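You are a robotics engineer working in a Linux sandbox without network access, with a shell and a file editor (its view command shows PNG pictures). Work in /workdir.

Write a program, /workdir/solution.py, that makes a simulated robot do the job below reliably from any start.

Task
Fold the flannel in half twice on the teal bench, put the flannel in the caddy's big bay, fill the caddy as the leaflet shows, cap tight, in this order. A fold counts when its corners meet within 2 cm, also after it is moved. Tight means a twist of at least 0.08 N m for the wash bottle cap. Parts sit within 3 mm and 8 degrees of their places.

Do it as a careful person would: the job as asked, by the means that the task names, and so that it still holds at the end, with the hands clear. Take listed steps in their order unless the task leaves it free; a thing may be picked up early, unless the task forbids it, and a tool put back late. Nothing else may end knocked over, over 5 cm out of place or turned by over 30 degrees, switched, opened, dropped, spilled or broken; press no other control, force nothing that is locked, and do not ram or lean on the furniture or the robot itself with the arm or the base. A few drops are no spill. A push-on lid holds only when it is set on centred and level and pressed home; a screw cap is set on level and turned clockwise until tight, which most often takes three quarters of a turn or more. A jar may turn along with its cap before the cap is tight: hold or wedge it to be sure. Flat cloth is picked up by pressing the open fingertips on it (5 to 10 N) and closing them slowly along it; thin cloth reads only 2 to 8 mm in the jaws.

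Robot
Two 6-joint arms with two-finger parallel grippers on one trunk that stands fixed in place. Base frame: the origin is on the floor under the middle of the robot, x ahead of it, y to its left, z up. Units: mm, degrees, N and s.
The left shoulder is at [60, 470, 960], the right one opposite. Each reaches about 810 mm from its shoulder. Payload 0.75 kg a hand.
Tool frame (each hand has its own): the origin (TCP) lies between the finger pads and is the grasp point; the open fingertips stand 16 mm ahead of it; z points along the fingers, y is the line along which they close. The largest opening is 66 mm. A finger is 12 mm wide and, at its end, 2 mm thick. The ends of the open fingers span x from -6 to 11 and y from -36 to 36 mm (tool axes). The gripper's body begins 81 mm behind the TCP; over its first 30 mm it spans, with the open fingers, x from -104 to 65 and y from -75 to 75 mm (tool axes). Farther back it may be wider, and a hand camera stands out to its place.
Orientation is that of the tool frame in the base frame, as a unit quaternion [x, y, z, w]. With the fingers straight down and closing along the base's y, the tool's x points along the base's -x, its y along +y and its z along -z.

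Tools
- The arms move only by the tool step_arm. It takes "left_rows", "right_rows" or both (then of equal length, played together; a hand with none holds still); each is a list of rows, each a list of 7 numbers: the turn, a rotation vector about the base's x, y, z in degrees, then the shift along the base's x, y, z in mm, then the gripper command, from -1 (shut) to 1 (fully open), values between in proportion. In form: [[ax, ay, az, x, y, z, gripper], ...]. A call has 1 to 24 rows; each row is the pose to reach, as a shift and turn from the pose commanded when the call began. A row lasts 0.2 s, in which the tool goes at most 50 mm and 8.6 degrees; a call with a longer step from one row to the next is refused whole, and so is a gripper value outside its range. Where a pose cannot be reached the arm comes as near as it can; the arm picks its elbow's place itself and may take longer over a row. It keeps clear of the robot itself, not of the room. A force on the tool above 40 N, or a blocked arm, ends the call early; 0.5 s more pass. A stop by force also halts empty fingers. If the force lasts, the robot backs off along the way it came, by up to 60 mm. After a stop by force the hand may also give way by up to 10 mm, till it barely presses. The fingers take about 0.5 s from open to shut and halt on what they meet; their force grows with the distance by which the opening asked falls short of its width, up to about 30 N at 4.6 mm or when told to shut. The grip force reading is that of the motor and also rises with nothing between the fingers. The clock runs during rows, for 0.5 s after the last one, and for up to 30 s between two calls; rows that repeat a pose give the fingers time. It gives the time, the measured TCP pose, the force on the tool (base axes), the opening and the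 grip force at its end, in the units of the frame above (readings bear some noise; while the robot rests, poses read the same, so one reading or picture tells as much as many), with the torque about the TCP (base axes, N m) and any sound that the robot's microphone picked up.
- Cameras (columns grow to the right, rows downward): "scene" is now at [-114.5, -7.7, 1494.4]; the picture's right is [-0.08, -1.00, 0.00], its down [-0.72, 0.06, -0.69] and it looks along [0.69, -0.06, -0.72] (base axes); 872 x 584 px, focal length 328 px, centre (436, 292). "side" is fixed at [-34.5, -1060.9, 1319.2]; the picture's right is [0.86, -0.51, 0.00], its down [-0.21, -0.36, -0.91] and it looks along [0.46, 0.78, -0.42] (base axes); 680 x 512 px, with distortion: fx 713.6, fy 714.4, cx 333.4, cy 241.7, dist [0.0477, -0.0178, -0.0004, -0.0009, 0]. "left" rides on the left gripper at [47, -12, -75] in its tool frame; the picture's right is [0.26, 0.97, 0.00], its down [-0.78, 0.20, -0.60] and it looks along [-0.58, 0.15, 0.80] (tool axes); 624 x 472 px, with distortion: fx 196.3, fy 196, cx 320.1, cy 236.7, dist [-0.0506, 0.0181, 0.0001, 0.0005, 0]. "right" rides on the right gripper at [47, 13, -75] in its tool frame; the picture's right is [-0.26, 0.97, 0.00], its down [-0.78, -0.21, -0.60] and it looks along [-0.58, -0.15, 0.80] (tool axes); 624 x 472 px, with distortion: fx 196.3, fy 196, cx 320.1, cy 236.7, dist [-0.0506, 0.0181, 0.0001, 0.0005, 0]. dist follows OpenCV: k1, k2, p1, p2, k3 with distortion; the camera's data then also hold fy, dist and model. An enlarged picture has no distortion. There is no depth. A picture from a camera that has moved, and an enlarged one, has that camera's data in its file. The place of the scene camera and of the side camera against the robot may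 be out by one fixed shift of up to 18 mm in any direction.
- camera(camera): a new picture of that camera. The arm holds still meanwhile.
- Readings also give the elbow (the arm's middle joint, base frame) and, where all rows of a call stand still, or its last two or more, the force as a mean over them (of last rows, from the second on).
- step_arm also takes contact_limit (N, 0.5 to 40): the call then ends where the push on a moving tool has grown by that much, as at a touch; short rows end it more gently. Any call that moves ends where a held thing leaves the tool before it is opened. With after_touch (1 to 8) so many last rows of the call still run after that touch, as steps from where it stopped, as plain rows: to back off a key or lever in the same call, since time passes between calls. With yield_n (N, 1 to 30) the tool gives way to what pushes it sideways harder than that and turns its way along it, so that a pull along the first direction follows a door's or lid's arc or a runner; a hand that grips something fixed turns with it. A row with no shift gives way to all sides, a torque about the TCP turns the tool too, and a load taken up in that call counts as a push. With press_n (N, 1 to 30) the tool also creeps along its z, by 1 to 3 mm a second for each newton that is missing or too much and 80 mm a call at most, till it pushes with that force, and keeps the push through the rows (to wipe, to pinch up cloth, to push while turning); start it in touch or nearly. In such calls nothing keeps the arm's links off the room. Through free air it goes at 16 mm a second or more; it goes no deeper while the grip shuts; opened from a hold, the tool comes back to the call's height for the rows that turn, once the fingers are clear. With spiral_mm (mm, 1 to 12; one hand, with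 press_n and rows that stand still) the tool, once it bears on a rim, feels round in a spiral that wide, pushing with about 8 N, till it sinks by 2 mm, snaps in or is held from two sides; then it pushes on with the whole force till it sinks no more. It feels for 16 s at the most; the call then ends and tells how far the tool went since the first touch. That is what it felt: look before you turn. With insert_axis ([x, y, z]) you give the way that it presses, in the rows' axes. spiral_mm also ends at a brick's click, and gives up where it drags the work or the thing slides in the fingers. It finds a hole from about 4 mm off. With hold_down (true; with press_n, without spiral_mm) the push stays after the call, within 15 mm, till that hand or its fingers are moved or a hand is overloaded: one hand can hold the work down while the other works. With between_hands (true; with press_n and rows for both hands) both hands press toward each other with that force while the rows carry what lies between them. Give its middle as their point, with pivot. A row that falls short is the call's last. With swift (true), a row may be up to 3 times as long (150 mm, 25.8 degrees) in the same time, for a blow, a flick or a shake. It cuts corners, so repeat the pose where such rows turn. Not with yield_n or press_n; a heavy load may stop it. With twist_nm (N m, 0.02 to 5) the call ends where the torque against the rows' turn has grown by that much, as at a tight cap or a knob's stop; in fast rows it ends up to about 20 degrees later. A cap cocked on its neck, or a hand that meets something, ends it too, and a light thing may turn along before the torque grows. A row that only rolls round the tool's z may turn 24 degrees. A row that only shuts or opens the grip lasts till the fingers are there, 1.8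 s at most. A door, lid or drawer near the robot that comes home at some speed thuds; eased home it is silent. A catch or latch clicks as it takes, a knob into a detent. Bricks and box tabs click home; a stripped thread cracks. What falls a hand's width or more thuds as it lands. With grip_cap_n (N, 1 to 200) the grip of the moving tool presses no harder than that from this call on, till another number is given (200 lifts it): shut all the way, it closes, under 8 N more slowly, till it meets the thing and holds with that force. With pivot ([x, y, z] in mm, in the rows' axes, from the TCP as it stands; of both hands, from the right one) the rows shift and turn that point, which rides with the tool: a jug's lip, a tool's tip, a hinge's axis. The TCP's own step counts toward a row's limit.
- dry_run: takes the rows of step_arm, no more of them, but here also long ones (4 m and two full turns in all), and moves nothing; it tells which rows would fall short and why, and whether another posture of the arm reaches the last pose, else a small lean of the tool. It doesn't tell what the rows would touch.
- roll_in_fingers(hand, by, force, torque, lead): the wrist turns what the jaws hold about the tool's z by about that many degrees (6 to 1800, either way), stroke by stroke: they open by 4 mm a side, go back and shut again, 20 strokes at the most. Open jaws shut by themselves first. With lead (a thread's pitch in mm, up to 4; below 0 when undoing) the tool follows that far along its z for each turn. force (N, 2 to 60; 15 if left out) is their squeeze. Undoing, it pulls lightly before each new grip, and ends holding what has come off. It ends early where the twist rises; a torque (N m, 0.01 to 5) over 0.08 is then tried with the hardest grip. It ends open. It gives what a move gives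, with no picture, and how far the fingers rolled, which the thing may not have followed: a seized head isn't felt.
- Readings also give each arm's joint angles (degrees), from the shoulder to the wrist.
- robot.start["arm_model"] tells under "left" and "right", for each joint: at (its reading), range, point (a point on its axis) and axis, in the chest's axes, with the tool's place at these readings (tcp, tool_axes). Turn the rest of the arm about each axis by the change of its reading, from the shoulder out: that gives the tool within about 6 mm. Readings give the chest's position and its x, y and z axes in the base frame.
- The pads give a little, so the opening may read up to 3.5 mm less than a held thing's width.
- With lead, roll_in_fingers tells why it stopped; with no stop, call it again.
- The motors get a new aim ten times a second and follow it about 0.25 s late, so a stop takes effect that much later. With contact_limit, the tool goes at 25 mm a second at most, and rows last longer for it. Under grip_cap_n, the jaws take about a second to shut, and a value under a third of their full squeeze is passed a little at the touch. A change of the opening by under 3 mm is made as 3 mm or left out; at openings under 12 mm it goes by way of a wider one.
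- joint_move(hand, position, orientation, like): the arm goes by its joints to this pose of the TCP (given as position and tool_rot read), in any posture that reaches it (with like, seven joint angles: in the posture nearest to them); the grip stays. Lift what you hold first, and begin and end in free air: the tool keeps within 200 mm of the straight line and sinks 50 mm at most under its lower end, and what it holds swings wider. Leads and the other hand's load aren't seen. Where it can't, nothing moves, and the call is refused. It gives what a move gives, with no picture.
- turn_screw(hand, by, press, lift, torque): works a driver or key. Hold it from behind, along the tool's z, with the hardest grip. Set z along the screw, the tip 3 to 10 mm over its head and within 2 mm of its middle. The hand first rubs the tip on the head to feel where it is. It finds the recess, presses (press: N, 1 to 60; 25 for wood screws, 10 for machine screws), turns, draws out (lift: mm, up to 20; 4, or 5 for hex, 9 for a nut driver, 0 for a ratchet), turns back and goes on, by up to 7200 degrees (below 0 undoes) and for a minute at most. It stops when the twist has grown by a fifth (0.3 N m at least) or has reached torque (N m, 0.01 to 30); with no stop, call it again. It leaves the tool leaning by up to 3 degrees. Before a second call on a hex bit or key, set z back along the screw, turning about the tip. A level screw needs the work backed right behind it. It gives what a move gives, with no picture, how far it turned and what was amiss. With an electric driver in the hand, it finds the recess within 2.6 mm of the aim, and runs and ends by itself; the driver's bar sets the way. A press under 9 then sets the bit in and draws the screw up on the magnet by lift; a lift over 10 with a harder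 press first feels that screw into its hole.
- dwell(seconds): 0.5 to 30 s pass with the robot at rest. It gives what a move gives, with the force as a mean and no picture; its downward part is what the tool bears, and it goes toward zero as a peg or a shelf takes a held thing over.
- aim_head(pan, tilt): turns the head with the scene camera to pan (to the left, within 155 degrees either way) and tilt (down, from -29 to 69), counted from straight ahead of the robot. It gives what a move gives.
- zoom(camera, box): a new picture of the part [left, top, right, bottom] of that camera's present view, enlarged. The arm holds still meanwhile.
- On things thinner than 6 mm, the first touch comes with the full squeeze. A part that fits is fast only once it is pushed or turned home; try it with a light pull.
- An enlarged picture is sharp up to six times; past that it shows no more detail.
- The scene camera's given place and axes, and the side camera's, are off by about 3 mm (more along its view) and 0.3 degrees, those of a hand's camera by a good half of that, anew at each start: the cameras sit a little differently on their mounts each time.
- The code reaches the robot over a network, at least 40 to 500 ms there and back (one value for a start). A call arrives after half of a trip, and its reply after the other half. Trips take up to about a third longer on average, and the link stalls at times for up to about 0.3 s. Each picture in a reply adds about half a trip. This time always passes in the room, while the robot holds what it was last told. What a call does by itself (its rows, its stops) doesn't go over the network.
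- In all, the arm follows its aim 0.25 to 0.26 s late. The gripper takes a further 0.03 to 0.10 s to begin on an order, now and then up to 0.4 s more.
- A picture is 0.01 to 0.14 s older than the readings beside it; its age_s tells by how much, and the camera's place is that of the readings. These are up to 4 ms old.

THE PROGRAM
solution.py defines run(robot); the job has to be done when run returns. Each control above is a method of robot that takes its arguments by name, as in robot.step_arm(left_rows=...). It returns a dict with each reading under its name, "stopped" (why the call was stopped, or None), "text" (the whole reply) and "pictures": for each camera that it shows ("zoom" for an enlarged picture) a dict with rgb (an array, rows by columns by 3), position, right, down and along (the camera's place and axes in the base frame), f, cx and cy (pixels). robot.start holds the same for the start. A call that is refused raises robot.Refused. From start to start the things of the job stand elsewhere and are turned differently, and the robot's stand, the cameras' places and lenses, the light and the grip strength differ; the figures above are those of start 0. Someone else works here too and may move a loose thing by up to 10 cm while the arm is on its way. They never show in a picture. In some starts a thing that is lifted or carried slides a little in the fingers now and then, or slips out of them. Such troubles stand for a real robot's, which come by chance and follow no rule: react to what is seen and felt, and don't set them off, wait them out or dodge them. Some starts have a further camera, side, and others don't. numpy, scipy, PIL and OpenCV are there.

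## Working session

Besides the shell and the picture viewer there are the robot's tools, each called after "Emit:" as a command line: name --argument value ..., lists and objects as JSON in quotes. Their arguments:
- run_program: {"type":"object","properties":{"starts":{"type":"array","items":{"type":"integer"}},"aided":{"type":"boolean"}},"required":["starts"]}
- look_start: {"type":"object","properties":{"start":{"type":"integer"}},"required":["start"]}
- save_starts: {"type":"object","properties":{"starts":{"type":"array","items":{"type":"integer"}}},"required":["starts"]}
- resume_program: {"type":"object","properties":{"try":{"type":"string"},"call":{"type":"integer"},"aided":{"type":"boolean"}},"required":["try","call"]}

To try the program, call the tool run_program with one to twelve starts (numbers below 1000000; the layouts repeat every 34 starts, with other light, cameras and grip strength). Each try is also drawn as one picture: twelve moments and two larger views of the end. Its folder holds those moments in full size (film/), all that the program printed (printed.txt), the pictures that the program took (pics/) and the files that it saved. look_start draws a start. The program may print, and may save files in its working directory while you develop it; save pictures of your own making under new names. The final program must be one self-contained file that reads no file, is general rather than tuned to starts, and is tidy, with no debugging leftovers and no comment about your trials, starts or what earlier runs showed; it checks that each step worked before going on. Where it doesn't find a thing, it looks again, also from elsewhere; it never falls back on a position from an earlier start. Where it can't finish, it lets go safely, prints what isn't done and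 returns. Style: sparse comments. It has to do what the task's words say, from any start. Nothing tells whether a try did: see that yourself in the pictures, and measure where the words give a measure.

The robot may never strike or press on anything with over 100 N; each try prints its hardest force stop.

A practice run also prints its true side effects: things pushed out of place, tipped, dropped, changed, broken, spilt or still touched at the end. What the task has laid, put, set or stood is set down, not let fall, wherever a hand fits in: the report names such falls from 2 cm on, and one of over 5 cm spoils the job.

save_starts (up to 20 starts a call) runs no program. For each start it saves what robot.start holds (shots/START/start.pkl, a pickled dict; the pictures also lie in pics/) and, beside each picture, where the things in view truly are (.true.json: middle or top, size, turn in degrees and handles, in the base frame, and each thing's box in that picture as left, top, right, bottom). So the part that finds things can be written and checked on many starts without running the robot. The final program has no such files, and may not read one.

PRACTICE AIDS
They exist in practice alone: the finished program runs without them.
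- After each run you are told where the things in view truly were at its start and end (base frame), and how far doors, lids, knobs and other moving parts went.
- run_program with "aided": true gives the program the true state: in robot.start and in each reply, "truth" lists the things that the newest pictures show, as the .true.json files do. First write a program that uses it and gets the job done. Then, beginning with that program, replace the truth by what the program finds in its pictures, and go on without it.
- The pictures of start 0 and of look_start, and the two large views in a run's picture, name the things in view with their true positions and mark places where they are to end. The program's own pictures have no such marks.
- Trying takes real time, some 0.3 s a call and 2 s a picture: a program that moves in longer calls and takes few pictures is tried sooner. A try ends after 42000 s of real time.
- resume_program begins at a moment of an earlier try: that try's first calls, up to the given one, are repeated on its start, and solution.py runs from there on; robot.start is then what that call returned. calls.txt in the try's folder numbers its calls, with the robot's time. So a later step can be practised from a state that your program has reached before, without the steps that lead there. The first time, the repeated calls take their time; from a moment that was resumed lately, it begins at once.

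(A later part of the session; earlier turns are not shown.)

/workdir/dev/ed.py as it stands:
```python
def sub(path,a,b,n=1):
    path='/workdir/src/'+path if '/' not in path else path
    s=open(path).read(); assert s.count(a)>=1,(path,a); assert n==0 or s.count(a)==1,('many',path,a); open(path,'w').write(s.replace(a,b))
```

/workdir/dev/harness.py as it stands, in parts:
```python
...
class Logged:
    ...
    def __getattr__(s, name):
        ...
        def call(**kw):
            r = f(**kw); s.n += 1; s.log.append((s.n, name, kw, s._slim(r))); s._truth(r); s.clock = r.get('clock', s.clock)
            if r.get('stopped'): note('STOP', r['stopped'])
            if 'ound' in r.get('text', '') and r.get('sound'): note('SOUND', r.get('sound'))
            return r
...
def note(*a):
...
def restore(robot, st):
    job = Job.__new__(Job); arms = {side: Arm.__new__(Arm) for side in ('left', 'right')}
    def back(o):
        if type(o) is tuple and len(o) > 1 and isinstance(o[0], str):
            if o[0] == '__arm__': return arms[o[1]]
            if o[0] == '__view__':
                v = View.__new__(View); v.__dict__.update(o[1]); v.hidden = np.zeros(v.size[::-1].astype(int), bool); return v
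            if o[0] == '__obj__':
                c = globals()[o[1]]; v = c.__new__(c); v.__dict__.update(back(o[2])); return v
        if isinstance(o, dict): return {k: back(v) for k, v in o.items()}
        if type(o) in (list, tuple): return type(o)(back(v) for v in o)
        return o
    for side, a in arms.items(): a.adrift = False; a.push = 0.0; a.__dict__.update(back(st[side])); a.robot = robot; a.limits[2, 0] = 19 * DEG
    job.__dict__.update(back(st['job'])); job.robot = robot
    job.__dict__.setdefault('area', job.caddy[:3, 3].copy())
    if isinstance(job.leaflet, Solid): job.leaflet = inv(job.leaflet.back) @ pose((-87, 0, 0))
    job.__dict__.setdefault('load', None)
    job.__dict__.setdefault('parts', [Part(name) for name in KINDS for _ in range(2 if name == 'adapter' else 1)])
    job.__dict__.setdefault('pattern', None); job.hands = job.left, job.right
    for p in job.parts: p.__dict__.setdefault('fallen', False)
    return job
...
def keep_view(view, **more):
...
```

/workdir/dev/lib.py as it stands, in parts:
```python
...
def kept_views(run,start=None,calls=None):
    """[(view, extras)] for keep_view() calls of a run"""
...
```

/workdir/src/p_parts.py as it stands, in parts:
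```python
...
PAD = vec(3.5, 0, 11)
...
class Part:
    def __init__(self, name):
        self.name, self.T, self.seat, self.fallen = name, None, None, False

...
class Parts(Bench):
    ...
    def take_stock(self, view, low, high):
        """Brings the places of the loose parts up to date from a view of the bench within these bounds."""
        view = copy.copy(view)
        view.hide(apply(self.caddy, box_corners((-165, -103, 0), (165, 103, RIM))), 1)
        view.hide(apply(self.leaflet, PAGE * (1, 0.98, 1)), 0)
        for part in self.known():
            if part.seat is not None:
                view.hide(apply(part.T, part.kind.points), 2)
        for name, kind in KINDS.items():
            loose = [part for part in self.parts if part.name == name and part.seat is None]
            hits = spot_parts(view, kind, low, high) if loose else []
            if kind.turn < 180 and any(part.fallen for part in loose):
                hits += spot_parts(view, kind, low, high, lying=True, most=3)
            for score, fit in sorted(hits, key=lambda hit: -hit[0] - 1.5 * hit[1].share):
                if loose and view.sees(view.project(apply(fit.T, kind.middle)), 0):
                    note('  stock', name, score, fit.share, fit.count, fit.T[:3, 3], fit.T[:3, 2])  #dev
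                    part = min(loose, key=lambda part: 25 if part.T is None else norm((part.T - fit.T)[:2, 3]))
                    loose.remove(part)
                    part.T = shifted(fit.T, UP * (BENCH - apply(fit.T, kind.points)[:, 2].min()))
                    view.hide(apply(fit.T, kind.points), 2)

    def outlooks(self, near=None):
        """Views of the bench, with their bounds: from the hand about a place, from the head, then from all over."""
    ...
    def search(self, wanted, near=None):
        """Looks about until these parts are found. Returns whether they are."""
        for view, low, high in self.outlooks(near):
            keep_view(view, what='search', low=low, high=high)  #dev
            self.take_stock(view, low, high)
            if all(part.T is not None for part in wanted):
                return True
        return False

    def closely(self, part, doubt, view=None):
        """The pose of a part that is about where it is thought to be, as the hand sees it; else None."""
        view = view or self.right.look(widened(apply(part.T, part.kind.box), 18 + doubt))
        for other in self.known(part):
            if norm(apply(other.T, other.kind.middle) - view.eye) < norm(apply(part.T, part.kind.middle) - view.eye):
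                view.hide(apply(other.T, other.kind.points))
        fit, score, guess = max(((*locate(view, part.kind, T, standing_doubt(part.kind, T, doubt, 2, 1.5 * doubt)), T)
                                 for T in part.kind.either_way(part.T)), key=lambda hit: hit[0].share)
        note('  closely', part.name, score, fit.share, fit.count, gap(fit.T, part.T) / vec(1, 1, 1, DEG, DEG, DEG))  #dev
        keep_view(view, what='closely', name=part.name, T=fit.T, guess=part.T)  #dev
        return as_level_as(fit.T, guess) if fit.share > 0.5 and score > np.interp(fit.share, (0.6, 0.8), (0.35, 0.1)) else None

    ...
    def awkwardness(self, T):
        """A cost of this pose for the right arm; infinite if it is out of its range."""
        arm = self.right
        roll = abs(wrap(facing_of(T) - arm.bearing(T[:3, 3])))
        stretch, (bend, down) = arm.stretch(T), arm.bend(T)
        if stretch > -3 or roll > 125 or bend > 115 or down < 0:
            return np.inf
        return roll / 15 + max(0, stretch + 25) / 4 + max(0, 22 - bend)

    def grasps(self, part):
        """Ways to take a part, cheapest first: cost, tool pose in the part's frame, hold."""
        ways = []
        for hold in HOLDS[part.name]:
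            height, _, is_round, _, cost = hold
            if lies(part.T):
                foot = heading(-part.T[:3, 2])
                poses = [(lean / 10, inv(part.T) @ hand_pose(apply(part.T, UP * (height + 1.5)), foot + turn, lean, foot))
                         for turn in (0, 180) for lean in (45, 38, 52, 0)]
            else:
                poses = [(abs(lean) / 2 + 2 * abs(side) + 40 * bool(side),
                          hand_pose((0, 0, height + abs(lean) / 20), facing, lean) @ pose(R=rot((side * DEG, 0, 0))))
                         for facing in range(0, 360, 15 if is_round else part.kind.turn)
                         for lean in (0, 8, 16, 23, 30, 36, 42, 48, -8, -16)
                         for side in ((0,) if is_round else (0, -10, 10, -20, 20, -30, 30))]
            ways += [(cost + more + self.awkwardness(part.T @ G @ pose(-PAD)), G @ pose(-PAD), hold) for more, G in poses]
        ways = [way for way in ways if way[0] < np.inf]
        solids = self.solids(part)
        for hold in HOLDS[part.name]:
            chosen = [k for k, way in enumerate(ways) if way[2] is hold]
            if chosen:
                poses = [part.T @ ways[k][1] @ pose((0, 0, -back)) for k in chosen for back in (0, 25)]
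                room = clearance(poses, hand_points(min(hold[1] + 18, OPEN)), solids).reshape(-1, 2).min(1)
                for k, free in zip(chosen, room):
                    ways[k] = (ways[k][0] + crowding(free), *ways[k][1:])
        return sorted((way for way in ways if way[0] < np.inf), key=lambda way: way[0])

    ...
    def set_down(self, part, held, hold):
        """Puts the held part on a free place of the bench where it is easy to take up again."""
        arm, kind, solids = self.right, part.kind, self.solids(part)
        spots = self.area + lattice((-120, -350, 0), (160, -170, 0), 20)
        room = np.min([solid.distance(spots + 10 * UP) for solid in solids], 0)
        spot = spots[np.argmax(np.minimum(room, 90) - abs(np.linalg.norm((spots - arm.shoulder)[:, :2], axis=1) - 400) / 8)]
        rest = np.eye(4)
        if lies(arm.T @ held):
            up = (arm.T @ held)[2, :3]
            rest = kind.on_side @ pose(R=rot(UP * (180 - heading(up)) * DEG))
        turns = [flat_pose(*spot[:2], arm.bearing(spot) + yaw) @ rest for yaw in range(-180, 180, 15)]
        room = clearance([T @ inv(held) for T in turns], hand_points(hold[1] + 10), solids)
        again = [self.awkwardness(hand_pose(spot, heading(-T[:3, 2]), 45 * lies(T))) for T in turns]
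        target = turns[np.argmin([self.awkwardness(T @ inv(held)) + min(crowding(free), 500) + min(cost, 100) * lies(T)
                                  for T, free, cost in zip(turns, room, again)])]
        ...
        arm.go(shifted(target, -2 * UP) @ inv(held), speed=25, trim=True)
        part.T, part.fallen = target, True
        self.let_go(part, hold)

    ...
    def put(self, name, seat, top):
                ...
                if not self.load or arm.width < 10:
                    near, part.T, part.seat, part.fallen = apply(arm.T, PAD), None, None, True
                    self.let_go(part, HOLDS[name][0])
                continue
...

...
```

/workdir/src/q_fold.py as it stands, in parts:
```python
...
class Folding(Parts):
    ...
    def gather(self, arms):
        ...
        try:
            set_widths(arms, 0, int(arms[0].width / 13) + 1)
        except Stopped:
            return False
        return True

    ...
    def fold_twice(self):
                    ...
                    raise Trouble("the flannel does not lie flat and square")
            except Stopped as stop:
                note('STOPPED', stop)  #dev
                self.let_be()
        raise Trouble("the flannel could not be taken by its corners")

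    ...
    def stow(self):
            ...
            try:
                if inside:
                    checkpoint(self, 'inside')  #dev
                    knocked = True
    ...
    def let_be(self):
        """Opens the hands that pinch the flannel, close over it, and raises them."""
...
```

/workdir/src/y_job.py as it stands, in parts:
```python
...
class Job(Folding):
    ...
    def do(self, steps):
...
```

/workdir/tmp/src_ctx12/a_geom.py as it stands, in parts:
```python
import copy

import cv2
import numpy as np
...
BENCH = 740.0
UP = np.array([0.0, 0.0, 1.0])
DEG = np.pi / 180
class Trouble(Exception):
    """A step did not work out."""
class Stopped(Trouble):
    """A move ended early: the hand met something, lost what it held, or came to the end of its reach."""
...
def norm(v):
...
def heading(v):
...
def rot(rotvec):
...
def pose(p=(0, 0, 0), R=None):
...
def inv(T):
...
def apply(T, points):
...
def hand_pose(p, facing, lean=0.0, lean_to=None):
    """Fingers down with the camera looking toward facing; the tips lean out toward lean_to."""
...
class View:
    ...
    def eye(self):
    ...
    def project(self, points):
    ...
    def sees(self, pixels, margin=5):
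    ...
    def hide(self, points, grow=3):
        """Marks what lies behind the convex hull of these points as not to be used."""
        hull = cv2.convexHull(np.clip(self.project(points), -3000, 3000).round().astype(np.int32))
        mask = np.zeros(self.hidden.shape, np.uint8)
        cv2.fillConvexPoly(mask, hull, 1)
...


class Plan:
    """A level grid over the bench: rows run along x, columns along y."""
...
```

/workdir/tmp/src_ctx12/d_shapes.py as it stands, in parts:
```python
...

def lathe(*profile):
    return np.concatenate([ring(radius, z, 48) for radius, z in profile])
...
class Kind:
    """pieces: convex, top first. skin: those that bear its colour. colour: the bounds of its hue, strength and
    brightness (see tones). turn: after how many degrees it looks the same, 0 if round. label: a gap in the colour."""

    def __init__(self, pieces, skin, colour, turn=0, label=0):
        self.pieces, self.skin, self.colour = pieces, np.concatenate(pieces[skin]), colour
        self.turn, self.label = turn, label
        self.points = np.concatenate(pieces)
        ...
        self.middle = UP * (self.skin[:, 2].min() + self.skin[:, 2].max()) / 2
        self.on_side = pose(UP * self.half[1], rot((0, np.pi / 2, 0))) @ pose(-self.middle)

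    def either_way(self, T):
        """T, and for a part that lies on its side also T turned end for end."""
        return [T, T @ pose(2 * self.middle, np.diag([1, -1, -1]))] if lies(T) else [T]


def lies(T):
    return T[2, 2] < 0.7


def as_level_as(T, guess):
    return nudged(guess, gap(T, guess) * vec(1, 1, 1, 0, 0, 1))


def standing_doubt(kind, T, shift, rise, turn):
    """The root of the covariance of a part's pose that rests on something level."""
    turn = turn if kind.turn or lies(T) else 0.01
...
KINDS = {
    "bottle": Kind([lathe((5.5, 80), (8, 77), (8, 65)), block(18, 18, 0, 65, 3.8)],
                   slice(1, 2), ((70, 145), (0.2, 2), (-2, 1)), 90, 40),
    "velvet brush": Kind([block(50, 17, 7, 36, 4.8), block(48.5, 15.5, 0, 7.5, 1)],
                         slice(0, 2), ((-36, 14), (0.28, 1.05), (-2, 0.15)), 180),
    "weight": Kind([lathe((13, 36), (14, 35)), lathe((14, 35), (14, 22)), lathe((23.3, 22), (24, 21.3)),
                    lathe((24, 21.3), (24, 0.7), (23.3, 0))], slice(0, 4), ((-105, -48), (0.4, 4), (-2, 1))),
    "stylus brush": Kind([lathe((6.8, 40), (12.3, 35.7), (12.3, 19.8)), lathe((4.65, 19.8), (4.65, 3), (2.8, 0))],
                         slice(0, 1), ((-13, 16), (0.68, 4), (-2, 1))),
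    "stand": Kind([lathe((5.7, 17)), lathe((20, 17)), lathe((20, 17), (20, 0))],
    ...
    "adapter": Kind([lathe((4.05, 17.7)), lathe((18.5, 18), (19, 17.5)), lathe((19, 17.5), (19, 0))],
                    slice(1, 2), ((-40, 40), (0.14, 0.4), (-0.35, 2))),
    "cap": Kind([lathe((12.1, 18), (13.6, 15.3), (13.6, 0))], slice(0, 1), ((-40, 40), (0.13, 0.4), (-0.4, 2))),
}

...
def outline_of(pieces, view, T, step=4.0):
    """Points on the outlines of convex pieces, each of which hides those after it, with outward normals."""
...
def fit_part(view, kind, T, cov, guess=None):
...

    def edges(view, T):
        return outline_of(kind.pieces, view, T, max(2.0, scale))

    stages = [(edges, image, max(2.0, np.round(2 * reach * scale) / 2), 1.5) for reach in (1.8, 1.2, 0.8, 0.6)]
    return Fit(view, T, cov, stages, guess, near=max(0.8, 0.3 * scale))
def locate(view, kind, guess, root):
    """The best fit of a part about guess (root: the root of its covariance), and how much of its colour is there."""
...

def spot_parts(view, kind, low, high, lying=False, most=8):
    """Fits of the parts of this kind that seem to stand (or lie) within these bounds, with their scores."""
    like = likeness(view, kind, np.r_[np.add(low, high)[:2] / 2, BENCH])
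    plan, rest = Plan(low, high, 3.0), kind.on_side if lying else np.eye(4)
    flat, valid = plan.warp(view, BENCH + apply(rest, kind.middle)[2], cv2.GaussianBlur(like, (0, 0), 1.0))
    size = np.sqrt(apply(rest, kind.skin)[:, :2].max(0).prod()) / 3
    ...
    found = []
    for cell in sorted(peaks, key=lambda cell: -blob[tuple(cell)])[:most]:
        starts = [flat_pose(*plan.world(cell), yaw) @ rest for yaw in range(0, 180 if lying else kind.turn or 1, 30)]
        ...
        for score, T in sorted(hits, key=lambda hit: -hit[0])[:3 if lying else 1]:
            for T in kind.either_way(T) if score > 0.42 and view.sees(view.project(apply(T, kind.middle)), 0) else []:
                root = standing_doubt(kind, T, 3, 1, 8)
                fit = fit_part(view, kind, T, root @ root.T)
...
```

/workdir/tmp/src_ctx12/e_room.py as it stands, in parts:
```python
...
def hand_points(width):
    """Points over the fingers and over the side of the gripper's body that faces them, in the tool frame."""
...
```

```bash
cd /workdir/dev && cp /tmp/t.py t_hide.py && python3 t_hide.py
```

```text
[[ 1893. -9044.]
 [ 2060. -8960.]
 [ 6487. -6902.]
 [ 6728. -6663.]
 [  350.   167.]
 [  354.   178.]
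 [  498.   157.]
 [  508.   167.]] [188.9 188.9]
[(np.float64(0.76), 0.79, array([ 584., -264.,  740.]))]
[]
```

```bash
cd /workdir/dev && cat ../src/e_room.py && cat > /tmp/e.py <<'EOF'
from ed import sub
sub('a_geom.py', '''        hull = cv2.convexHull(np.clip(self.project(points), -3000, 3000).round().astype(np.int32))
''', '''        if len(points) <= 12:
            points = np.linspace(points[:, None], points[None], 12).reshape(-1, 3)
        hull = cv2.convexHull(np.clip(self.project(points), -3000, 3000).round().astype(np.int32))
''')
EOF
python3 - < /tmp/e.py; grep -n "hide(" ../src/*.py | cut -c1-150
```

```text
# ---------------------------------------------------------------- keeping clear

def lattice(low, high, step):
    axes = [np.linspace(a, b, int((b - a) / step + 1.6)) for a, b in zip(low, high)]
    return np.stack(np.meshgrid(*axes), -1).reshape(-1, 3)


def hand_points(width):
    """Points over the fingers and over the side of the gripper's body that faces them, in the tool frame."""
    finger = np.concatenate([lattice((-2 - 0.35 * d, 0.085 * d, TIP - d), (9 + 0.27 * d, min(3 + 0.44 * d, 28), TIP - d), 8)
                             for d in (0, 5, 10, 16, 23, 31, 40, 50, 60, 72)]) + vec(0, width / 2, 0)
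    return np.concatenate([finger, finger * vec(1, -1, 1), lattice((-19, -76, -90), (19, 76, -73), 16),
                           lattice((19, -27, -90), (64, 27, -70), 14), lattice((-116, -22, -125), (-40, 22, -92), 19)])


class Solid:
    """A prism on a rounded rectangle, along the z of T."""

    def __init__(self, T, a, b, low, high, rounding=0.0):
        self.back, self.core, self.span, self.rounding = inv(T), vec(a, b) - rounding, (low, high), rounding

    def distance(self, points):
        p = apply(self.back, points)
        out = np.abs(p[..., :2]) - self.core
        side = np.linalg.norm(np.maximum(out, 0), axis=-1) + np.minimum(out.max(-1), 0) - self.rounding
        over = np.maximum(self.span[0] - p[..., 2], p[..., 2] - self.span[1])
        return np.where((side > 0) & (over > 0), np.hypot(side, over), np.maximum(side, over))


def clearance(poses, points, solids):
    """For each pose of these points, their least distance from the solids."""
    poses = np.asarray(poses)
    moved = np.einsum("nij,pj->npi", poses[:, :3, :3], points) + poses[:, None, :3, 3]
    reach = np.linalg.norm(points, axis=1).max() + 30
    least = np.full(len(poses), 30.0)
    for solid in solids:
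        near = solid.distance(poses[:, :3, 3]) < reach
        if near.any():
            least[near] = np.minimum(least[near], solid.distance(moved[near]).min(1))
    return least


def caddy_solids(caddy):
    solids = [Solid(caddy @ pose((low + high) / 2 * vec(1, 1, 0)), *(high - low)[:2] / 2, -20, high[2])
              for low, high in SOLIDS]
    return solids + [Solid(caddy @ pose(at * vec(1, 1, 0)), radius, radius, 0, top, radius)
                     for at, radius, top in ((SHORT_PEG, 3.5, 31), (TALL_PEG, 3.5, 43), (SOCKET, 11.5, 28))]


def part_solids(kind, T):
    solids = []
    for piece in kind.pieces:
        a, b = piece[:, :2].max(0)
        solids.append(Solid(T, a, b, piece[:, 2].min(), piece[:, 2].max(), a if abs(piece[:, :2]).sum(1).max() < 1.5 * a
                            and abs(a - b) < 1 else 2))
    return solids


PAGE = box_corners((0, -210, 0), (0, 210, 297))


def spot_leaflet(view, caddy):
    """The pose of the page that leans behind the caddy, counted from the middle of its foot; None if it does not show."""
    plan = Plan(caddy[:2, 3] + (170, -300), caddy[:2, 3] + (400, 300), 3.0)
    _, strength, light = (plan.warp(view, BENCH, tone)[0] for tone in tones(view))
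    white = ndimage.binary_opening(closed((light > 0) & (strength > 0.12) & (strength < 0.45), 2), iterations=2)
    labels, count = ndimage.label(white)
    sizes = ndimage.sum(white, labels, range(count + 1))
    if sizes.max() < 1000:
        return None
    points = plan.xy[labels == sizes.argmax()]
    foot = np.array([points[points[:, 1] == y].min(0) for y in np.unique(points[:, 1])])
    lines = [(np.sum(np.abs(foot @ toward(yaw)[:2] - near) < 4), yaw, near) for yaw in range(-20, 21)
             for near in [np.percentile(foot @ toward(yaw)[:2], 15) + 1]]
    _, yaw, near = max(lines)
    turn = flat_pose(0, 0, yaw)
    local = points @ turn[:2, :2]
    end = local[local[:, 0] < near + 20, 1].min()
    return turn @ pose((near, end + 210, 0), rot((0, 27 * DEG, 0)))
../src/a_geom.py:190:    def hide(self, points, grow=3):
../src/b_arm.py:150:                view.hide(apply(view.tool, (part + vec(0, self.width / 2, 0)) * vec(1, side, 1)))
../src/p_parts.py:52:        view.hide(apply(self.caddy, box_corners((-165, -103, 0), (165, 103, RIM))), 1)
../src/p_parts.py:53:        view.hide(apply(self.leaflet, PAGE * (1, 0.98, 1)), 0)
../src/p_parts.py:56:                view.hide(apply(part.T, part.kind.points), 2)
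../src/p_parts.py:68:                    view.hide(apply(fit.T, kind.points), 2)
../src/p_parts.py:99:                view.hide(apply(other.T, other.kind.points))
../src/p_parts.py:121:            view.hide(apply(part.T, part.kind.points), 4)
../src/p_parts.py:122:        view.hide(apply(self.caddy, box_corners((-22, -93, 10), (155, 93, 24))))
../src/p_parts.py:244:        view.hide(apply(view.tool @ held, part.kind.points), 5)
../src/p_parts.py:282:        view.hide(apply(view.tool @ held, part.kind.points), 5)
../src/q_fold.py:57:        view.hide(apply(self.caddy, box_corners((-165, -103, 0), (165, 103, RIM))), 2)
../src/q_fold.py:58:        view.hide(apply(self.leaflet, PAGE * (1, 1, 0.94) + 18 * UP), 0)
../src/q_fold.py:140:        view.hide(apply(self.caddy, box_corners((-165, -103, 0), (165, 103, RIM))), 6)
../src/q_fold.py:327:        view.hide(np.r_[points[::40], points[::40] + 30 * UP], 8)
```

```bash
cd /workdir/dev && cat > /tmp/e.py <<'EOF'
from ed import sub
sub('d_shapes.py', '''    brightness (see tones). turn: after how many degrees it looks the same, 0 if round. label: a gap in the colour."""

    def __init__(self, pieces, skin, colour, turn=0, label=0):
''', '''    brightness (see tones). turn: after how many degrees it looks the same, 0 if round. label: a gap in the colour.
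    rests: on how many of its foot, side and head it may come to rest."""

    def __init__(self, pieces, skin, colour, turn=0, label=0, rests=1):
''')
sub('d_shapes.py', '''        self.on_side = pose(UP * self.half[1], rot((0, np.pi / 2, 0))) @ pose(-self.middle)

    def either_way(self, T):
        """T, and for a part that lies on its side also T turned end for end."""
        return [T, T @ pose(2 * self.middle, np.diag([1, -1, -1]))] if lies(T) else [T]


def lies(T):
    return T[2, 2] < 0.7
''', '''        self.on_side = pose(UP * self.half[1], rot((0, np.pi / 2, 0))) @ pose(-self.middle)
        self.rests = [np.eye(4), self.on_side, pose(UP * self.height, END_FOR_END)][:rests]

    def either_way(self, T):
        """T, and T turned end for end if the part can rest so."""
        other = T @ pose(2 * self.middle, END_FOR_END)
        other[2, 3] += apply(T, self.points)[:, 2].min() - apply(other, self.points)[:, 2].min()
        return [T, other] if lies(T) or len(self.rests) > 2 else [T]


def stands(T):
    return T[2, 2] > 0.7


def lies(T):
    return abs(T[2, 2]) <= 0.7
''')
sub('d_shapes.py', '''def lathe(*profile):''', '''END_FOR_END = np.diag([1.0, -1.0, -1.0])


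def lathe(*profile):''')
sub('d_shapes.py', '((70, 145), (0.2, 2), (-2, 1)), 90, 40),', '((70, 145), (0.2, 2), (-2, 1)), 90, 40, 2),')
sub('d_shapes.py', '((-105, -48), (0.4, 4), (-2, 1))),', '((-105, -48), (0.4, 4), (-2, 1)), rests=2),')
sub('d_shapes.py', '((-13, 16), (0.68, 4), (-2, 1))),', '((-13, 16), (0.68, 4), (-2, 1)), rests=3),')
sub('d_shapes.py', '((-40, 40), (0.14, 0.4), (-0.35, 2))),', '((-40, 40), (0.14, 0.4), (-0.35, 2)), rests=2),')
sub('d_shapes.py', '''Kind([lathe((12.1, 18), (13.6, 15.3), (13.6, 0))], slice(0, 1), ((-40, 40), (0.13, 0.4), (-0.4, 2))),''',
 '''Kind([lathe((12.1, 18), (13.6, 15.3), (13.6, 0))],
                slice(0, 1), ((-40, 40), (0.13, 0.4), (-0.4, 2)), rests=3),''')
sub('d_shapes.py', '''    def edges(view, T):
        return outline_of(kind.pieces, view, T, max(2.0, scale))
''', '''    def edges(view, T):
        nearest_first = kind.pieces if apply(inv(T), view.eye)[2] > kind.middle[2] else kind.pieces[::-1]
        return outline_of(nearest_first, view, T, max(2.0, scale))
''')
sub('d_shapes.py', '''def spot_parts(view, kind, low, high, lying=False, most=8):
    """Fits of the parts of this kind that seem to stand (or lie) within these bounds, with their scores."""
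''', '''def spot_parts(view, kind, low, high, rest):
    """Fits of the parts of this kind that seem to rest in this way within these bounds, with their scores."""
''')
sub('d_shapes.py', '''    plan, rest = Plan(low, high, 3.0), kind.on_side if lying else np.eye(4)
''', '''    plan, lying = Plan(low, high, 3.0), lies(rest)
''')
sub('d_shapes.py', '[:most]:', '[:8 if stands(rest) else 3]:')
sub('d_shapes.py', '''            for T in kind.either_way(T) if score > 0.42 and view.sees(view.project(apply(T, kind.middle)), 0) else []:
''', '''            if score < 0.42 or not view.sees(view.project(apply(T, kind.middle)), 0):
                continue
            for T in kind.either_way(T) if lying else [T]:
''')
sub('p_parts.py', '''            hits = spot_parts(view, kind, low, high) if loose else []
            if kind.turn < 180 and any(part.fallen for part in loose):
                hits += spot_parts(view, kind, low, high, lying=True, most=3)
''', '''            rests = kind.rests if any(part.upset for part in loose) else kind.rests[:len(loose) > 0]
            hits = [hit for rest in rests for hit in spot_parts(view, kind, low, high, rest)]
''')
sub('p_parts.py', '''                if loose and view.sees(view.project(apply(fit.T, kind.middle)), 0):
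                    note('  stock', name, score, fit.share, fit.count, fit.T[:3, 3], fit.T[:3, 2])  #dev
                    part = min(loose, key=lambda part: 25 if part.T is None else norm((part.T - fit.T)[:2, 3]))
                    loose.remove(part)
''', '''                moves = [25 if part.T is None else norm((part.T - fit.T)[:2, 3]) for part in loose]
                if loose and min(moves) < 115 and view.sees(view.project(apply(fit.T, kind.middle)), 0):
                    note('  stock', name, score, fit.share, fit.count, fit.T[:3, 3], fit.T[:3, 2])  #dev
                    part = loose.pop(np.argmin(moves))
''')
sub('p_parts.py', 'self.name, self.T, self.seat, self.fallen = name', 'self.name, self.T, self.seat, self.upset = name')
sub('p_parts.py', '''        for view, low, high in self.outlooks(near):
            keep_view(view, what='search', low=low, high=high)  #dev
            self.take_stock(view, low, high)
''', '''        for k, (view, low, high) in enumerate(self.outlooks(near)):
            keep_view(view, what='search', low=low, high=high)  #dev
            for part in wanted:
                part.upset |= part.T is None and (k > 1 or near is not None)
            self.take_stock(view, low, high)
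''')
sub('p_parts.py', '''        fit, score, guess = max(((*locate(view, part.kind, T, standing_doubt(part.kind, T, doubt, 2, 1.5 * doubt)), T)
                                 for T in part.kind.either_way(part.T)), key=lambda hit: hit[0].share)
''', '''        guesses = part.kind.either_way(part.T) if part.upset and part.seat is None else [part.T]
        fit, score, guess = max(((*locate(view, part.kind, T, standing_doubt(part.kind, T, doubt, 2, 1.5 * doubt)), T)
                                 for T in guesses), key=lambda hit: hit[0].share)
''')
sub('p_parts.py', '''        if stretch > -3 or roll > 125 or bend > 115 or down < 0:
''', '''        if stretch > -3 or roll > 125 or bend > 115 or down < 0 or apply(T, BODY)[:, 2].min() < BENCH + 7:
''')
sub('e_room.py', '''class Solid:''', '''BODY = np.array([point for point in hand_points(0) if point[2] < -60])


class Solid:''')
sub('p_parts.py', '''                         for turn in (0, 180) for lean in (45, 38, 52, 0)]
            else:
''', '''                         for turn in (0, 180) for lean in (45, 38, 52, 0)]
            elif not stands(part.T):
                poses = [(0, inv(part.T) @ hand_pose(apply(part.T, UP * (height - 2.5)), facing, 53)) for facing in range(0, 360, 15)]
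            else:
''')
sub('p_parts.py', '''        """Puts the held part on a free place of the bench where it is easy to take up again."""
''', '''        """Puts the held part on a free place of the bench where it is easy to take up again;
        on its side, unless it stood upright."""
''')
sub('p_parts.py', '''        if lies(arm.T @ held):
            up = (arm.T @ held)[2, :3]
            rest = kind.on_side @ pose(R=rot(UP * (180 - heading(up)) * DEG))
''', '''        if not stands(arm.T @ held):
            rest = kind.on_side @ pose(R=rot(UP * -heading(held[2, :3]) * DEG))
''')
sub('p_parts.py', 'part.T, part.fallen = target, True', 'part.T = target')
sub('p_parts.py', '''                    near, part.T, part.seat, part.fallen = apply(arm.T, PAD), None, None, True
''', '''                    near, part.T, part.seat = apply(arm.T, PAD), None, None
''')
EOF
python3 - < /tmp/e.py; sed -i "s/p.__dict__.setdefault('fallen', False)/p.__dict__.setdefault('upset', False)/" harness.py; grep -n "fallen\|def heading" -A1 ../src/*.py; cat > t_hide.py <<'EOF'
from lib import *
for v,k in kept_views(102,73,[291,293,295,299]):
    kind=KINDS['stylus brush']
    if k['what']=='search':
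        for rest in kind.rests:
            print(k['file'][-7:], rest[2,2].round(), [(round(s,2),round(f.share,2),f.count,f.T[:3,3].round().tolist()) for s,f in spot_parts(v,kind,k['low'],k['high'],rest)][:3])
    else:
        for T in kind.either_way(k['guess']):
            fit,s=locate(v,kind,T,standing_doubt(kind,T,6,2,9)); print(T[2,2],s,fit.share,fit.count,fit.T[:3,3])
EOF
python3 t_hide.py
```

```text
../src/a_geom.py:39:def heading(v):
../src/a_geom.py-40-    return float(np.degrees(np.arctan2(v[1], v[0])))
291.pkl 1.0 [(np.float64(0.43), 0.51, 35, [483.0, -379.0, 740.0])]
291.pkl 0.0 [(np.float64(0.7), 0.43, 30, [452.0, -364.0, 752.0]), (np.float64(0.65), 0.43, 40, [468.0, -400.0, 752.0]), (np.float64(0.64), 0.49, 48, [501.0, -393.0, 752.0])]
291.pkl -1.0 [(np.float64(0.8), 0.95, 91, [480.0, -375.0, 780.0])]
0.9999679172297551 0.489361489242262 0.42452830188679247 45 [ 478.59 -374.77  740.14]
-0.9999679172297551 0.8258596044771088 0.9285714285714286 104 [ 479.14 -374.62  779.68]
295.pkl 1.0 [(0.65, 0.48, 25, [481.0, -374.0, 740.0])]
295.pkl 0.0 [(0.71, 0.47, 35, [508.0, -373.0, 752.0]), (0.64, 0.43, 32, [504.0, -359.0, 752.0])]
295.pkl -1.0 [(1.0, 1.0, 69, [480.0, -374.0, 780.0])]
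299.pkl 1.0 [(0.68, 0.54, 28, [481.0, -374.0, 740.0])]
299.pkl 0.0 [(0.69, 0.39, 32, [451.0, -373.0, 753.0]), (np.float64(0.62), 0.41, 31, [483.0, -347.0, 752.0])]
299.pkl -1.0 [(1.0, 1.0, 70, [479.0, -375.0, 780.0])]
```

```bash
cd /workdir/dev && cat > /tmp/e.py <<'EOF'
from ed import sub
import re
s=open('../src/q_fold.py').read()
s=s.replace('''            except Stopped as stop:
                note('STOPPED', stop)  #dev
                self.let_be()
        raise Trouble("the flannel could not be taken''','''            except Stopped:
                self.let_be()
        raise Trouble("the flannel could not be taken''')
s=s.replace('''            try:
                if inside:''','''            with suppress(Stopped):
                if inside:''').replace('''            except Stopped as stop:
                note('STOPPED', stop)  #dev
            self.let_be()''','''            self.let_be()''')
open('../src/q_fold.py','w').write(s)
sub('p_parts.py','''            except Stopped as stop:
                note('STOPPED', name, stop)  #dev
''','''            except Stopped:
''')
sub('a_geom.py','import copy\n','import copy\nfrom contextlib import suppress\n')
EOF
python3 - < /tmp/e.py; cat >> harness.py <<'EOF'
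def _stopped(self, *a):
    Exception.__init__(self, *a); note('STOPPED', *a)
Stopped.__init__ = _stopped
EOF
sed -i "s/            if 'ound' in r.get('text', '') and r.get('sound'): note('SOUND', r.get('sound'))/            if 'heard' in r.get('text', ''): note('SOUND', [l for l in r['text'].split('\\\\n') if 'heard' in l])/" harness.py; grep -n SOUND harness.py
cd .. && cat > exp/parts.py <<'EOF'
def experiment(job):
    steps = job.steps()
    job.do(steps[job.caddy is not None:1] + steps[3:])
EOF
./build.py final && ./build.py exp/parts.py
```

```text
20:            if 'heard' in r.get('text', ''): note('SOUND', [l for l in r['text'].split('\n') if 'heard' in l])
2167 lines
2313 lines
```

Emit:
run_program --starts '[73,41,40,48,36,42]' --aided true

```text
start 73: the program ran to its end; ended at 433 s after 254 calls; force stops 0; side effects: none; picture: runs/103_start73/film.png
truly, at the start (base frame, mm): flannel middle [511.0, 173.0, 741.0], its own corners [[325.0, 294.0, 741.0], [388.0, -1.0, 741.0], [686.0, 56.0, 741.0], [624.0, 351.0, 743.0]], 100% lying open; teal bench top [670.0, -20.0, 740.0], turned -90.0 degrees; caddy's big bay top [601.0, -170.0, 748.0], turned -90.0 degrees; velvet record brush middle [376.0, -417.0, 758.0], turned 109.0 degrees; record wash bottle middle [774.0, -379.0, 780.0], turned -127.0 degrees; record weight middle [617.0, -405.0, 758.0], turned -59.0 degrees; spindle adapter middle [705.0, -391.0, 749.0], turned -115.0 degrees; spindle adapter middle [483.0, -492.0, 749.0], turned -58.0 degrees; stylus brush middle [503.0, -429.0, 760.0], turned -48.0 degrees; wash bottle cap middle [541.0, -360.0, 749.0], turned -131.0 degrees; record care caddy middle [535.0, -170.0, 761.0], turned -90.0 degrees;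 brush stand middle [645.0, -335.0, 749.0], turned 180.0 degrees
truly, at the end (base frame, mm): flannel middle [511.0, 173.0, 741.0], its own corners [[325.0, 294.0, 741.0], [388.0, -1.0, 741.0], [686.0, 56.0, 741.0], [624.0, 351.0, 743.0]], 100% lying open; teal bench top [670.0, -20.0, 740.0], turned -90.0 degrees; caddy's big bay top [601.0, -170.0, 748.0], turned -90.0 degrees; velvet record brush middle [405.0, -134.0, 772.0], turned -90.0 degrees; record wash bottle middle [408.0, -234.0, 794.0], turned 180.0 degrees; record weight middle [466.0, -111.0, 772.0], turned -18.0 degrees; spindle adapter middle [467.0, -174.0, 781.0], turned -83.0 degrees; spindle adapter middle [466.0, -174.0, 763.0], turned -58.0 degrees; stylus brush middle [473.0, -234.0, 774.0], turned -18.0 degrees; wash bottle cap middle [408.0, -234.0, 829.0], turned -115.0 degrees; record care caddy middle [534.0, -170.0, 761.0], turned -90.0 degrees; brush stand middle [645.0, -335.0, 749.0], turned 180.0 degrees

start 41: the program ran to its end; ended at 395 s after 209 calls; force stops 0; side effects: none; picture: runs/103_start41/film.png
truly, at the start (base frame, mm): flannel middle [402.0, 266.0, 741.0], its own corners [[246.0, 423.0, 741.0], [245.0, 121.0, 741.0], [549.0, 115.0, 741.0], [549.0, 417.0, 743.0]], 100% lying open; teal bench top [520.0, 80.0, 740.0], turned -90.0 degrees; caddy's big bay top [451.0, -70.0, 748.0], turned -90.0 degrees; velvet record brush middle [242.0, -269.0, 758.0], turned -115.0 degrees; record wash bottle middle [383.0, -223.0, 780.0], turned -107.0 degrees; record weight middle [517.0, -308.0, 758.0], turned -141.0 degrees; spindle adapter middle [575.0, -392.0, 749.0], turned -51.0 degrees; spindle adapter middle [320.0, -273.0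, 749.0], turned -163.0 degrees; stylus brush middle [401.0, -404.0, 760.0], turned 43.0 degrees; wash bottle cap middle [670.0, -215.0, 749.0], turned -3.0 degrees; brush stand middle [495.0, -235.0, 749.0], turned 180.0 degrees; record care caddy middle [385.0, -70.0, 761.0], turned -90.0 degrees
truly, at the end (base frame, mm): flannel middle [402.0, 266.0, 741.0], its own corners [[246.0, 423.0, 741.0], [245.0, 121.0, 741.0], [549.0, 115.0, 741.0], [549.0, 417.0, 743.0]], 100% lying open; teal bench top [520.0, 80.0, 740.0], turned -90.0 degrees; caddy's big bay top [451.0, -70.0, 748.0], turned -90.0 degrees; velvet record brush middle [255.0, -35.0, 772.0], turned -90.0 degrees; record wash bottle middle [258.0, -135.0, 794.0], turned -91.0 degrees; record weight middle [316.0, -11.0, 772.0], turned -96.0 degrees; spindle adapter middle [316.0, -75.0, 763.0], turned -10.0 degrees; spindle adapter middle [316.0, -75.0, 781.0], turned -134.0 degrees; stylus brush middle [323.0, -135.0, 774.0], turned 88.0 degrees; wash bottle cap middle [258.0, -135.0, 829.0], turned 40.0 degrees; brush stand middle [495.0, -235.0, 749.0], turned 180.0 degrees

start 40: the program ran to its end; ended at 424 s after 220 calls; force stops 0; side effects: none; picture: runs/103_start40/film.png
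truly, at the start (base frame, mm): flannel middle [492.0, 287.0, 741.0], its own corners [[320.0, 427.0, 741.0], [351.0, 127.0, 741.0], [654.0, 152.0, 741.0], [623.0, 452.0, 743.0]], 100% lying open; teal bench top [620.0, 80.0, 740.0], turned -90.0 degrees; caddy's big bay top [551.0, -70.0, 748.0], turned -90.0 degrees; velvet record brush middle [372.0, -266.0, 758.0], turned 72.0 degrees; record wash bottle middle [409.0, -362.0, 780.0], turned -19.0 degrees; record weight middle [497.0, -355.0, 758.0], turned 144.0 degrees; spindle adapter middle [519.0, -226.0, 749.0], turned -63.0 degrees; spindle adapter middle [686.0, -356.0, 749.0], turned -48.0 degrees; stylus brush middle [657.0, -204.0, 760.0], turned -172.0 degrees; wash bottle cap middle [499.0, -288.0, 749.0], turned -121.0 degrees; brush stand middle [595.0, -235.0, 749.0], turned -180.0 degrees; record care caddy middle [485.0, -70.0, 761.0], turned -90.0 degrees
truly, at the end (base frame, mm): flannel middle [492.0, 287.0, 741.0], its own corners [[320.0, 427.0, 741.0], [351.0, 127.0, 741.0], [654.0, 152.0, 741.0], [623.0, 452.0, 743.0]], 100% lying open; teal bench top [620.0, 80.0, 740.0], turned -90.0 degrees; caddy's big bay top [552.0, -70.0, 748.0], turned -90.0 degrees; velvet record brush middle [356.0, -34.0, 772.0], turned 90.0 degrees; record wash bottle middle [359.0, -134.0, 794.0], turned 90.0 degrees; record weight middle [418.0, -10.0, 772.0], turned 179.0 degrees; spindle adapter middle [417.0, -74.0, 763.0], turned -51.0 degrees; spindle adapter middle [417.0, -74.0, 781.0], turned -19.0 degrees; stylus brush middle [423.0, -133.0, 774.0], turned -157.0 degrees; wash bottle cap middle [359.0, -134.0, 829.0], turned -100.0 degrees; brush stand middle [595.0, -235.0, 749.0], turned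 -180.0 degrees

start 48: the program ran to its end; ended at 341 s after 205 calls; force stops 0; side effects: none; picture: runs/103_start48/film.png
truly, at the start (base frame, mm): flannel middle [460.0, 183.0, 741.0], its own corners [[254.0, 264.0, 741.0], [375.0, -12.0, 741.0], [655.0, 105.0, 744.0], [534.0, 381.0, 743.0]], 100% lying open; teal bench top [570.0, -20.0, 740.0], turned -90.0 degrees; caddy's big bay top [501.0, -170.0, 748.0], turned -90.0 degrees; velvet record brush middle [311.0, -475.0, 758.0], turned -177.0 degrees; record wash bottle middle [419.0, -541.0, 780.0], turned 42.0 degrees; record weight middle [484.0, -365.0, 758.0], turned -95.0 degrees; spindle adapter middle [546.0, -468.0, 749.0], turned 155.0 degrees; spindle adapter middle [284.0, -338.0, 749.0], turned -162.0 degrees; stylus brush middle [744.0, -344.0, 760.0], turned -31.0 degrees; wash bottle cap middle [660.0, -367.0, 749.0], turned 115.0 degrees; brush stand middle [545.0, -335.0, 749.0], turned 180.0 degrees; record care caddy middle [435.0, -170.0, 761.0], turned -90.0 degrees; leaflet middle [741.0, -38.0, 873.0], turned -89.0 degrees
truly, at the end (base frame, mm): flannel middle [460.0, 183.0, 741.0], its own corners [[254.0, 264.0, 741.0], [375.0, -12.0, 741.0], [655.0, 105.0, 744.0], [534.0, 381.0, 743.0]], 100% lying open; teal bench top [570.0, -20.0, 740.0], turned -90.0 degrees; caddy's big bay top [502.0, -170.0, 748.0], turned -90.0 degrees; velvet record brush middle [306.0, -134.0, 772.0], turned -90.0 degrees; record wash bottle middle [308.0, -234.0, 794.0], turned 89.0 degrees; record weight middle [368.0, -110.0, 772.0], turned -65.0 degrees; spindle adapter middle [368.0, -174.0, 781.0], turned -160.0 degrees; spindle adapter middle [367.0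, -174.0, 763.0], turned -148.0 degrees; stylus brush middle [374.0, -234.0, 774.0], turned -46.0 degrees; wash bottle cap middle [308.0, -234.0, 829.0], turned 144.0 degrees; brush stand middle [545.0, -335.0, 749.0], turned 180.0 degrees; record care caddy middle [435.0, -170.0, 761.0], turned -90.0 degrees

start 36: the program ran to its end; ended at 356 s after 215 calls; force stops 0; side effects: none; picture: runs/103_start36/film.png
truly, at the start (base frame, mm): flannel middle [479.0, 171.0, 741.0], its own corners [[301.0, 303.0, 741.0], [347.0, 6.0, 741.0], [647.0, 44.0, 741.0], [602.0, 343.0, 743.0]], 100% lying open; teal bench top [570.0, 30.0, 740.0], turned -90.0 degrees; caddy's big bay top [501.0, -120.0, 748.0], turned -90.0 degrees; velvet record brush middle [469.0, -365.0, 758.0], turned 143.0 degrees; record wash bottle middle [564.0, -380.0, 780.0], turned 85.0 degrees; record weight middle [645.0, -340.0, 758.0], turned 82.0 degrees; spindle adapter middle [305.0, -300.0, 749.0], turned -61.0 degrees; spindle adapter middle [351.0, -424.0, 749.0], turned -62.0 degrees; stylus brush middle [466.0, -280.0, 760.0], turned -121.0 degrees; wash bottle cap middle [417.0, -254.0, 749.0], turned 8.0 degrees; record care caddy middle [435.0, -120.0, 761.0], turned -90.0 degrees; brush stand middle [545.0, -285.0, 749.0], turned 180.0 degrees
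truly, at the end (base frame, mm): flannel middle [479.0, 171.0, 741.0], its own corners [[301.0, 303.0, 741.0], [347.0, 6.0, 741.0], [647.0, 44.0, 741.0], [602.0, 343.0, 743.0]], 100% lying open; teal bench top [570.0, 30.0, 740.0], turned -90.0 degrees; caddy's big bay top [502.0, -120.0, 748.0], turned -90.0 degrees; velvet record brush middle [304.0, -85.0, 772.0], turned -90.0 degrees; record wash bottle middle [308.0, -184.0, 794.0], turned 179.0 degrees; record weight middle [367.0, -59.0, 772.0], turned 127.0 degrees; spindle adapter middle [367.0, -123.0, 781.0], turned -46.0 degrees; spindle adapter middle [367.0, -124.0, 763.0], turned -31.0 degrees; stylus brush middle [373.0, -184.0, 774.0], turned -106.0 degrees; wash bottle cap middle [308.0, -184.0, 829.0], turned -30.0 degrees; brush stand middle [545.0, -285.0, 749.0], turned 180.0 degrees; record care caddy middle [435.0, -120.0, 761.0], turned -90.0 degrees

start 42: the program ran to its end; ended at 5 s after 5 calls; force stops 0; side effects: none; picture: runs/103_start42/film.png
truly, at the start (base frame, mm): flannel middle [473.0, 139.0, 741.0], its own corners [[279.0, 246.0, 741.0], [363.0, -44.0, 741.0], [657.0, 35.0, 741.0], [572.0, 325.0, 743.0]], 100% lying open; teal bench top [620.0, -20.0, 740.0], turned -90.0 degrees; caddy's big bay top [551.0, -170.0, 748.0], turned -90.0 degrees; velvet record brush middle [380.0, -457.0, 758.0], turned 79.0 degrees; record wash bottle middle [299.0, -397.0, 780.0], turned 139.0 degrees; record weight middle [536.0, -434.0, 758.0], turned -77.0 degrees; spindle adapter middle [678.0, -541.0, 749.0], turned 123.0 degrees; spindle adapter middle [672.0, -350.0, 749.0], turned 26.0 degrees; stylus brush middle [502.0, -345.0, 760.0], turned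 83.0 degrees; wash bottle cap middle [505.0, -545.0, 749.0], turned -125.0 degrees; record care caddy middle [485.0, -170.0, 761.0], turned -90.0 degrees; brush stand middle [595.0, -335.0, 749.0], turned 180.0 degrees
truly, at the end (base frame, mm): flannel middle [473.0, 139.0, 741.0], its own corners [[279.0, 246.0, 741.0], [363.0, -44.0, 741.0], [657.0, 35.0, 741.0], [572.0, 325.0, 743.0]], 100% lying open; teal bench top [620.0, -20.0, 740.0], turned -90.0 degrees; caddy's big bay top [551.0, -170.0, 748.0], turned -90.0 degrees; velvet record brush middle [380.0, -457.0, 758.0], turned 79.0 degrees; record wash bottle middle [299.0, -397.0, 780.0], turned 139.0 degrees; record weight middle [536.0, -434.0, 758.0], turned -77.0 degrees; spindle adapter middle [678.0, -541.0, 749.0], turned 123.0 degrees; spindle adapter middle [672.0, -350.0, 749.0], turned 26.0 degrees; stylus brush middle [502.0, -345.0, 760.0], turned 83.0 degrees; wash bottle cap middle [505.0, -545.0, 749.0], turned -125.0 degrees; record care caddy middle [485.0, -170.0, 761.0], turned -90.0 degrees; brush stand middle [595.0, -335.0, 749.0], turned 180.0 degrees
Not done: make out the bench; fill the caddy; screw the cap on tight (left hand out of reach, approached as far as the arm can)
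```

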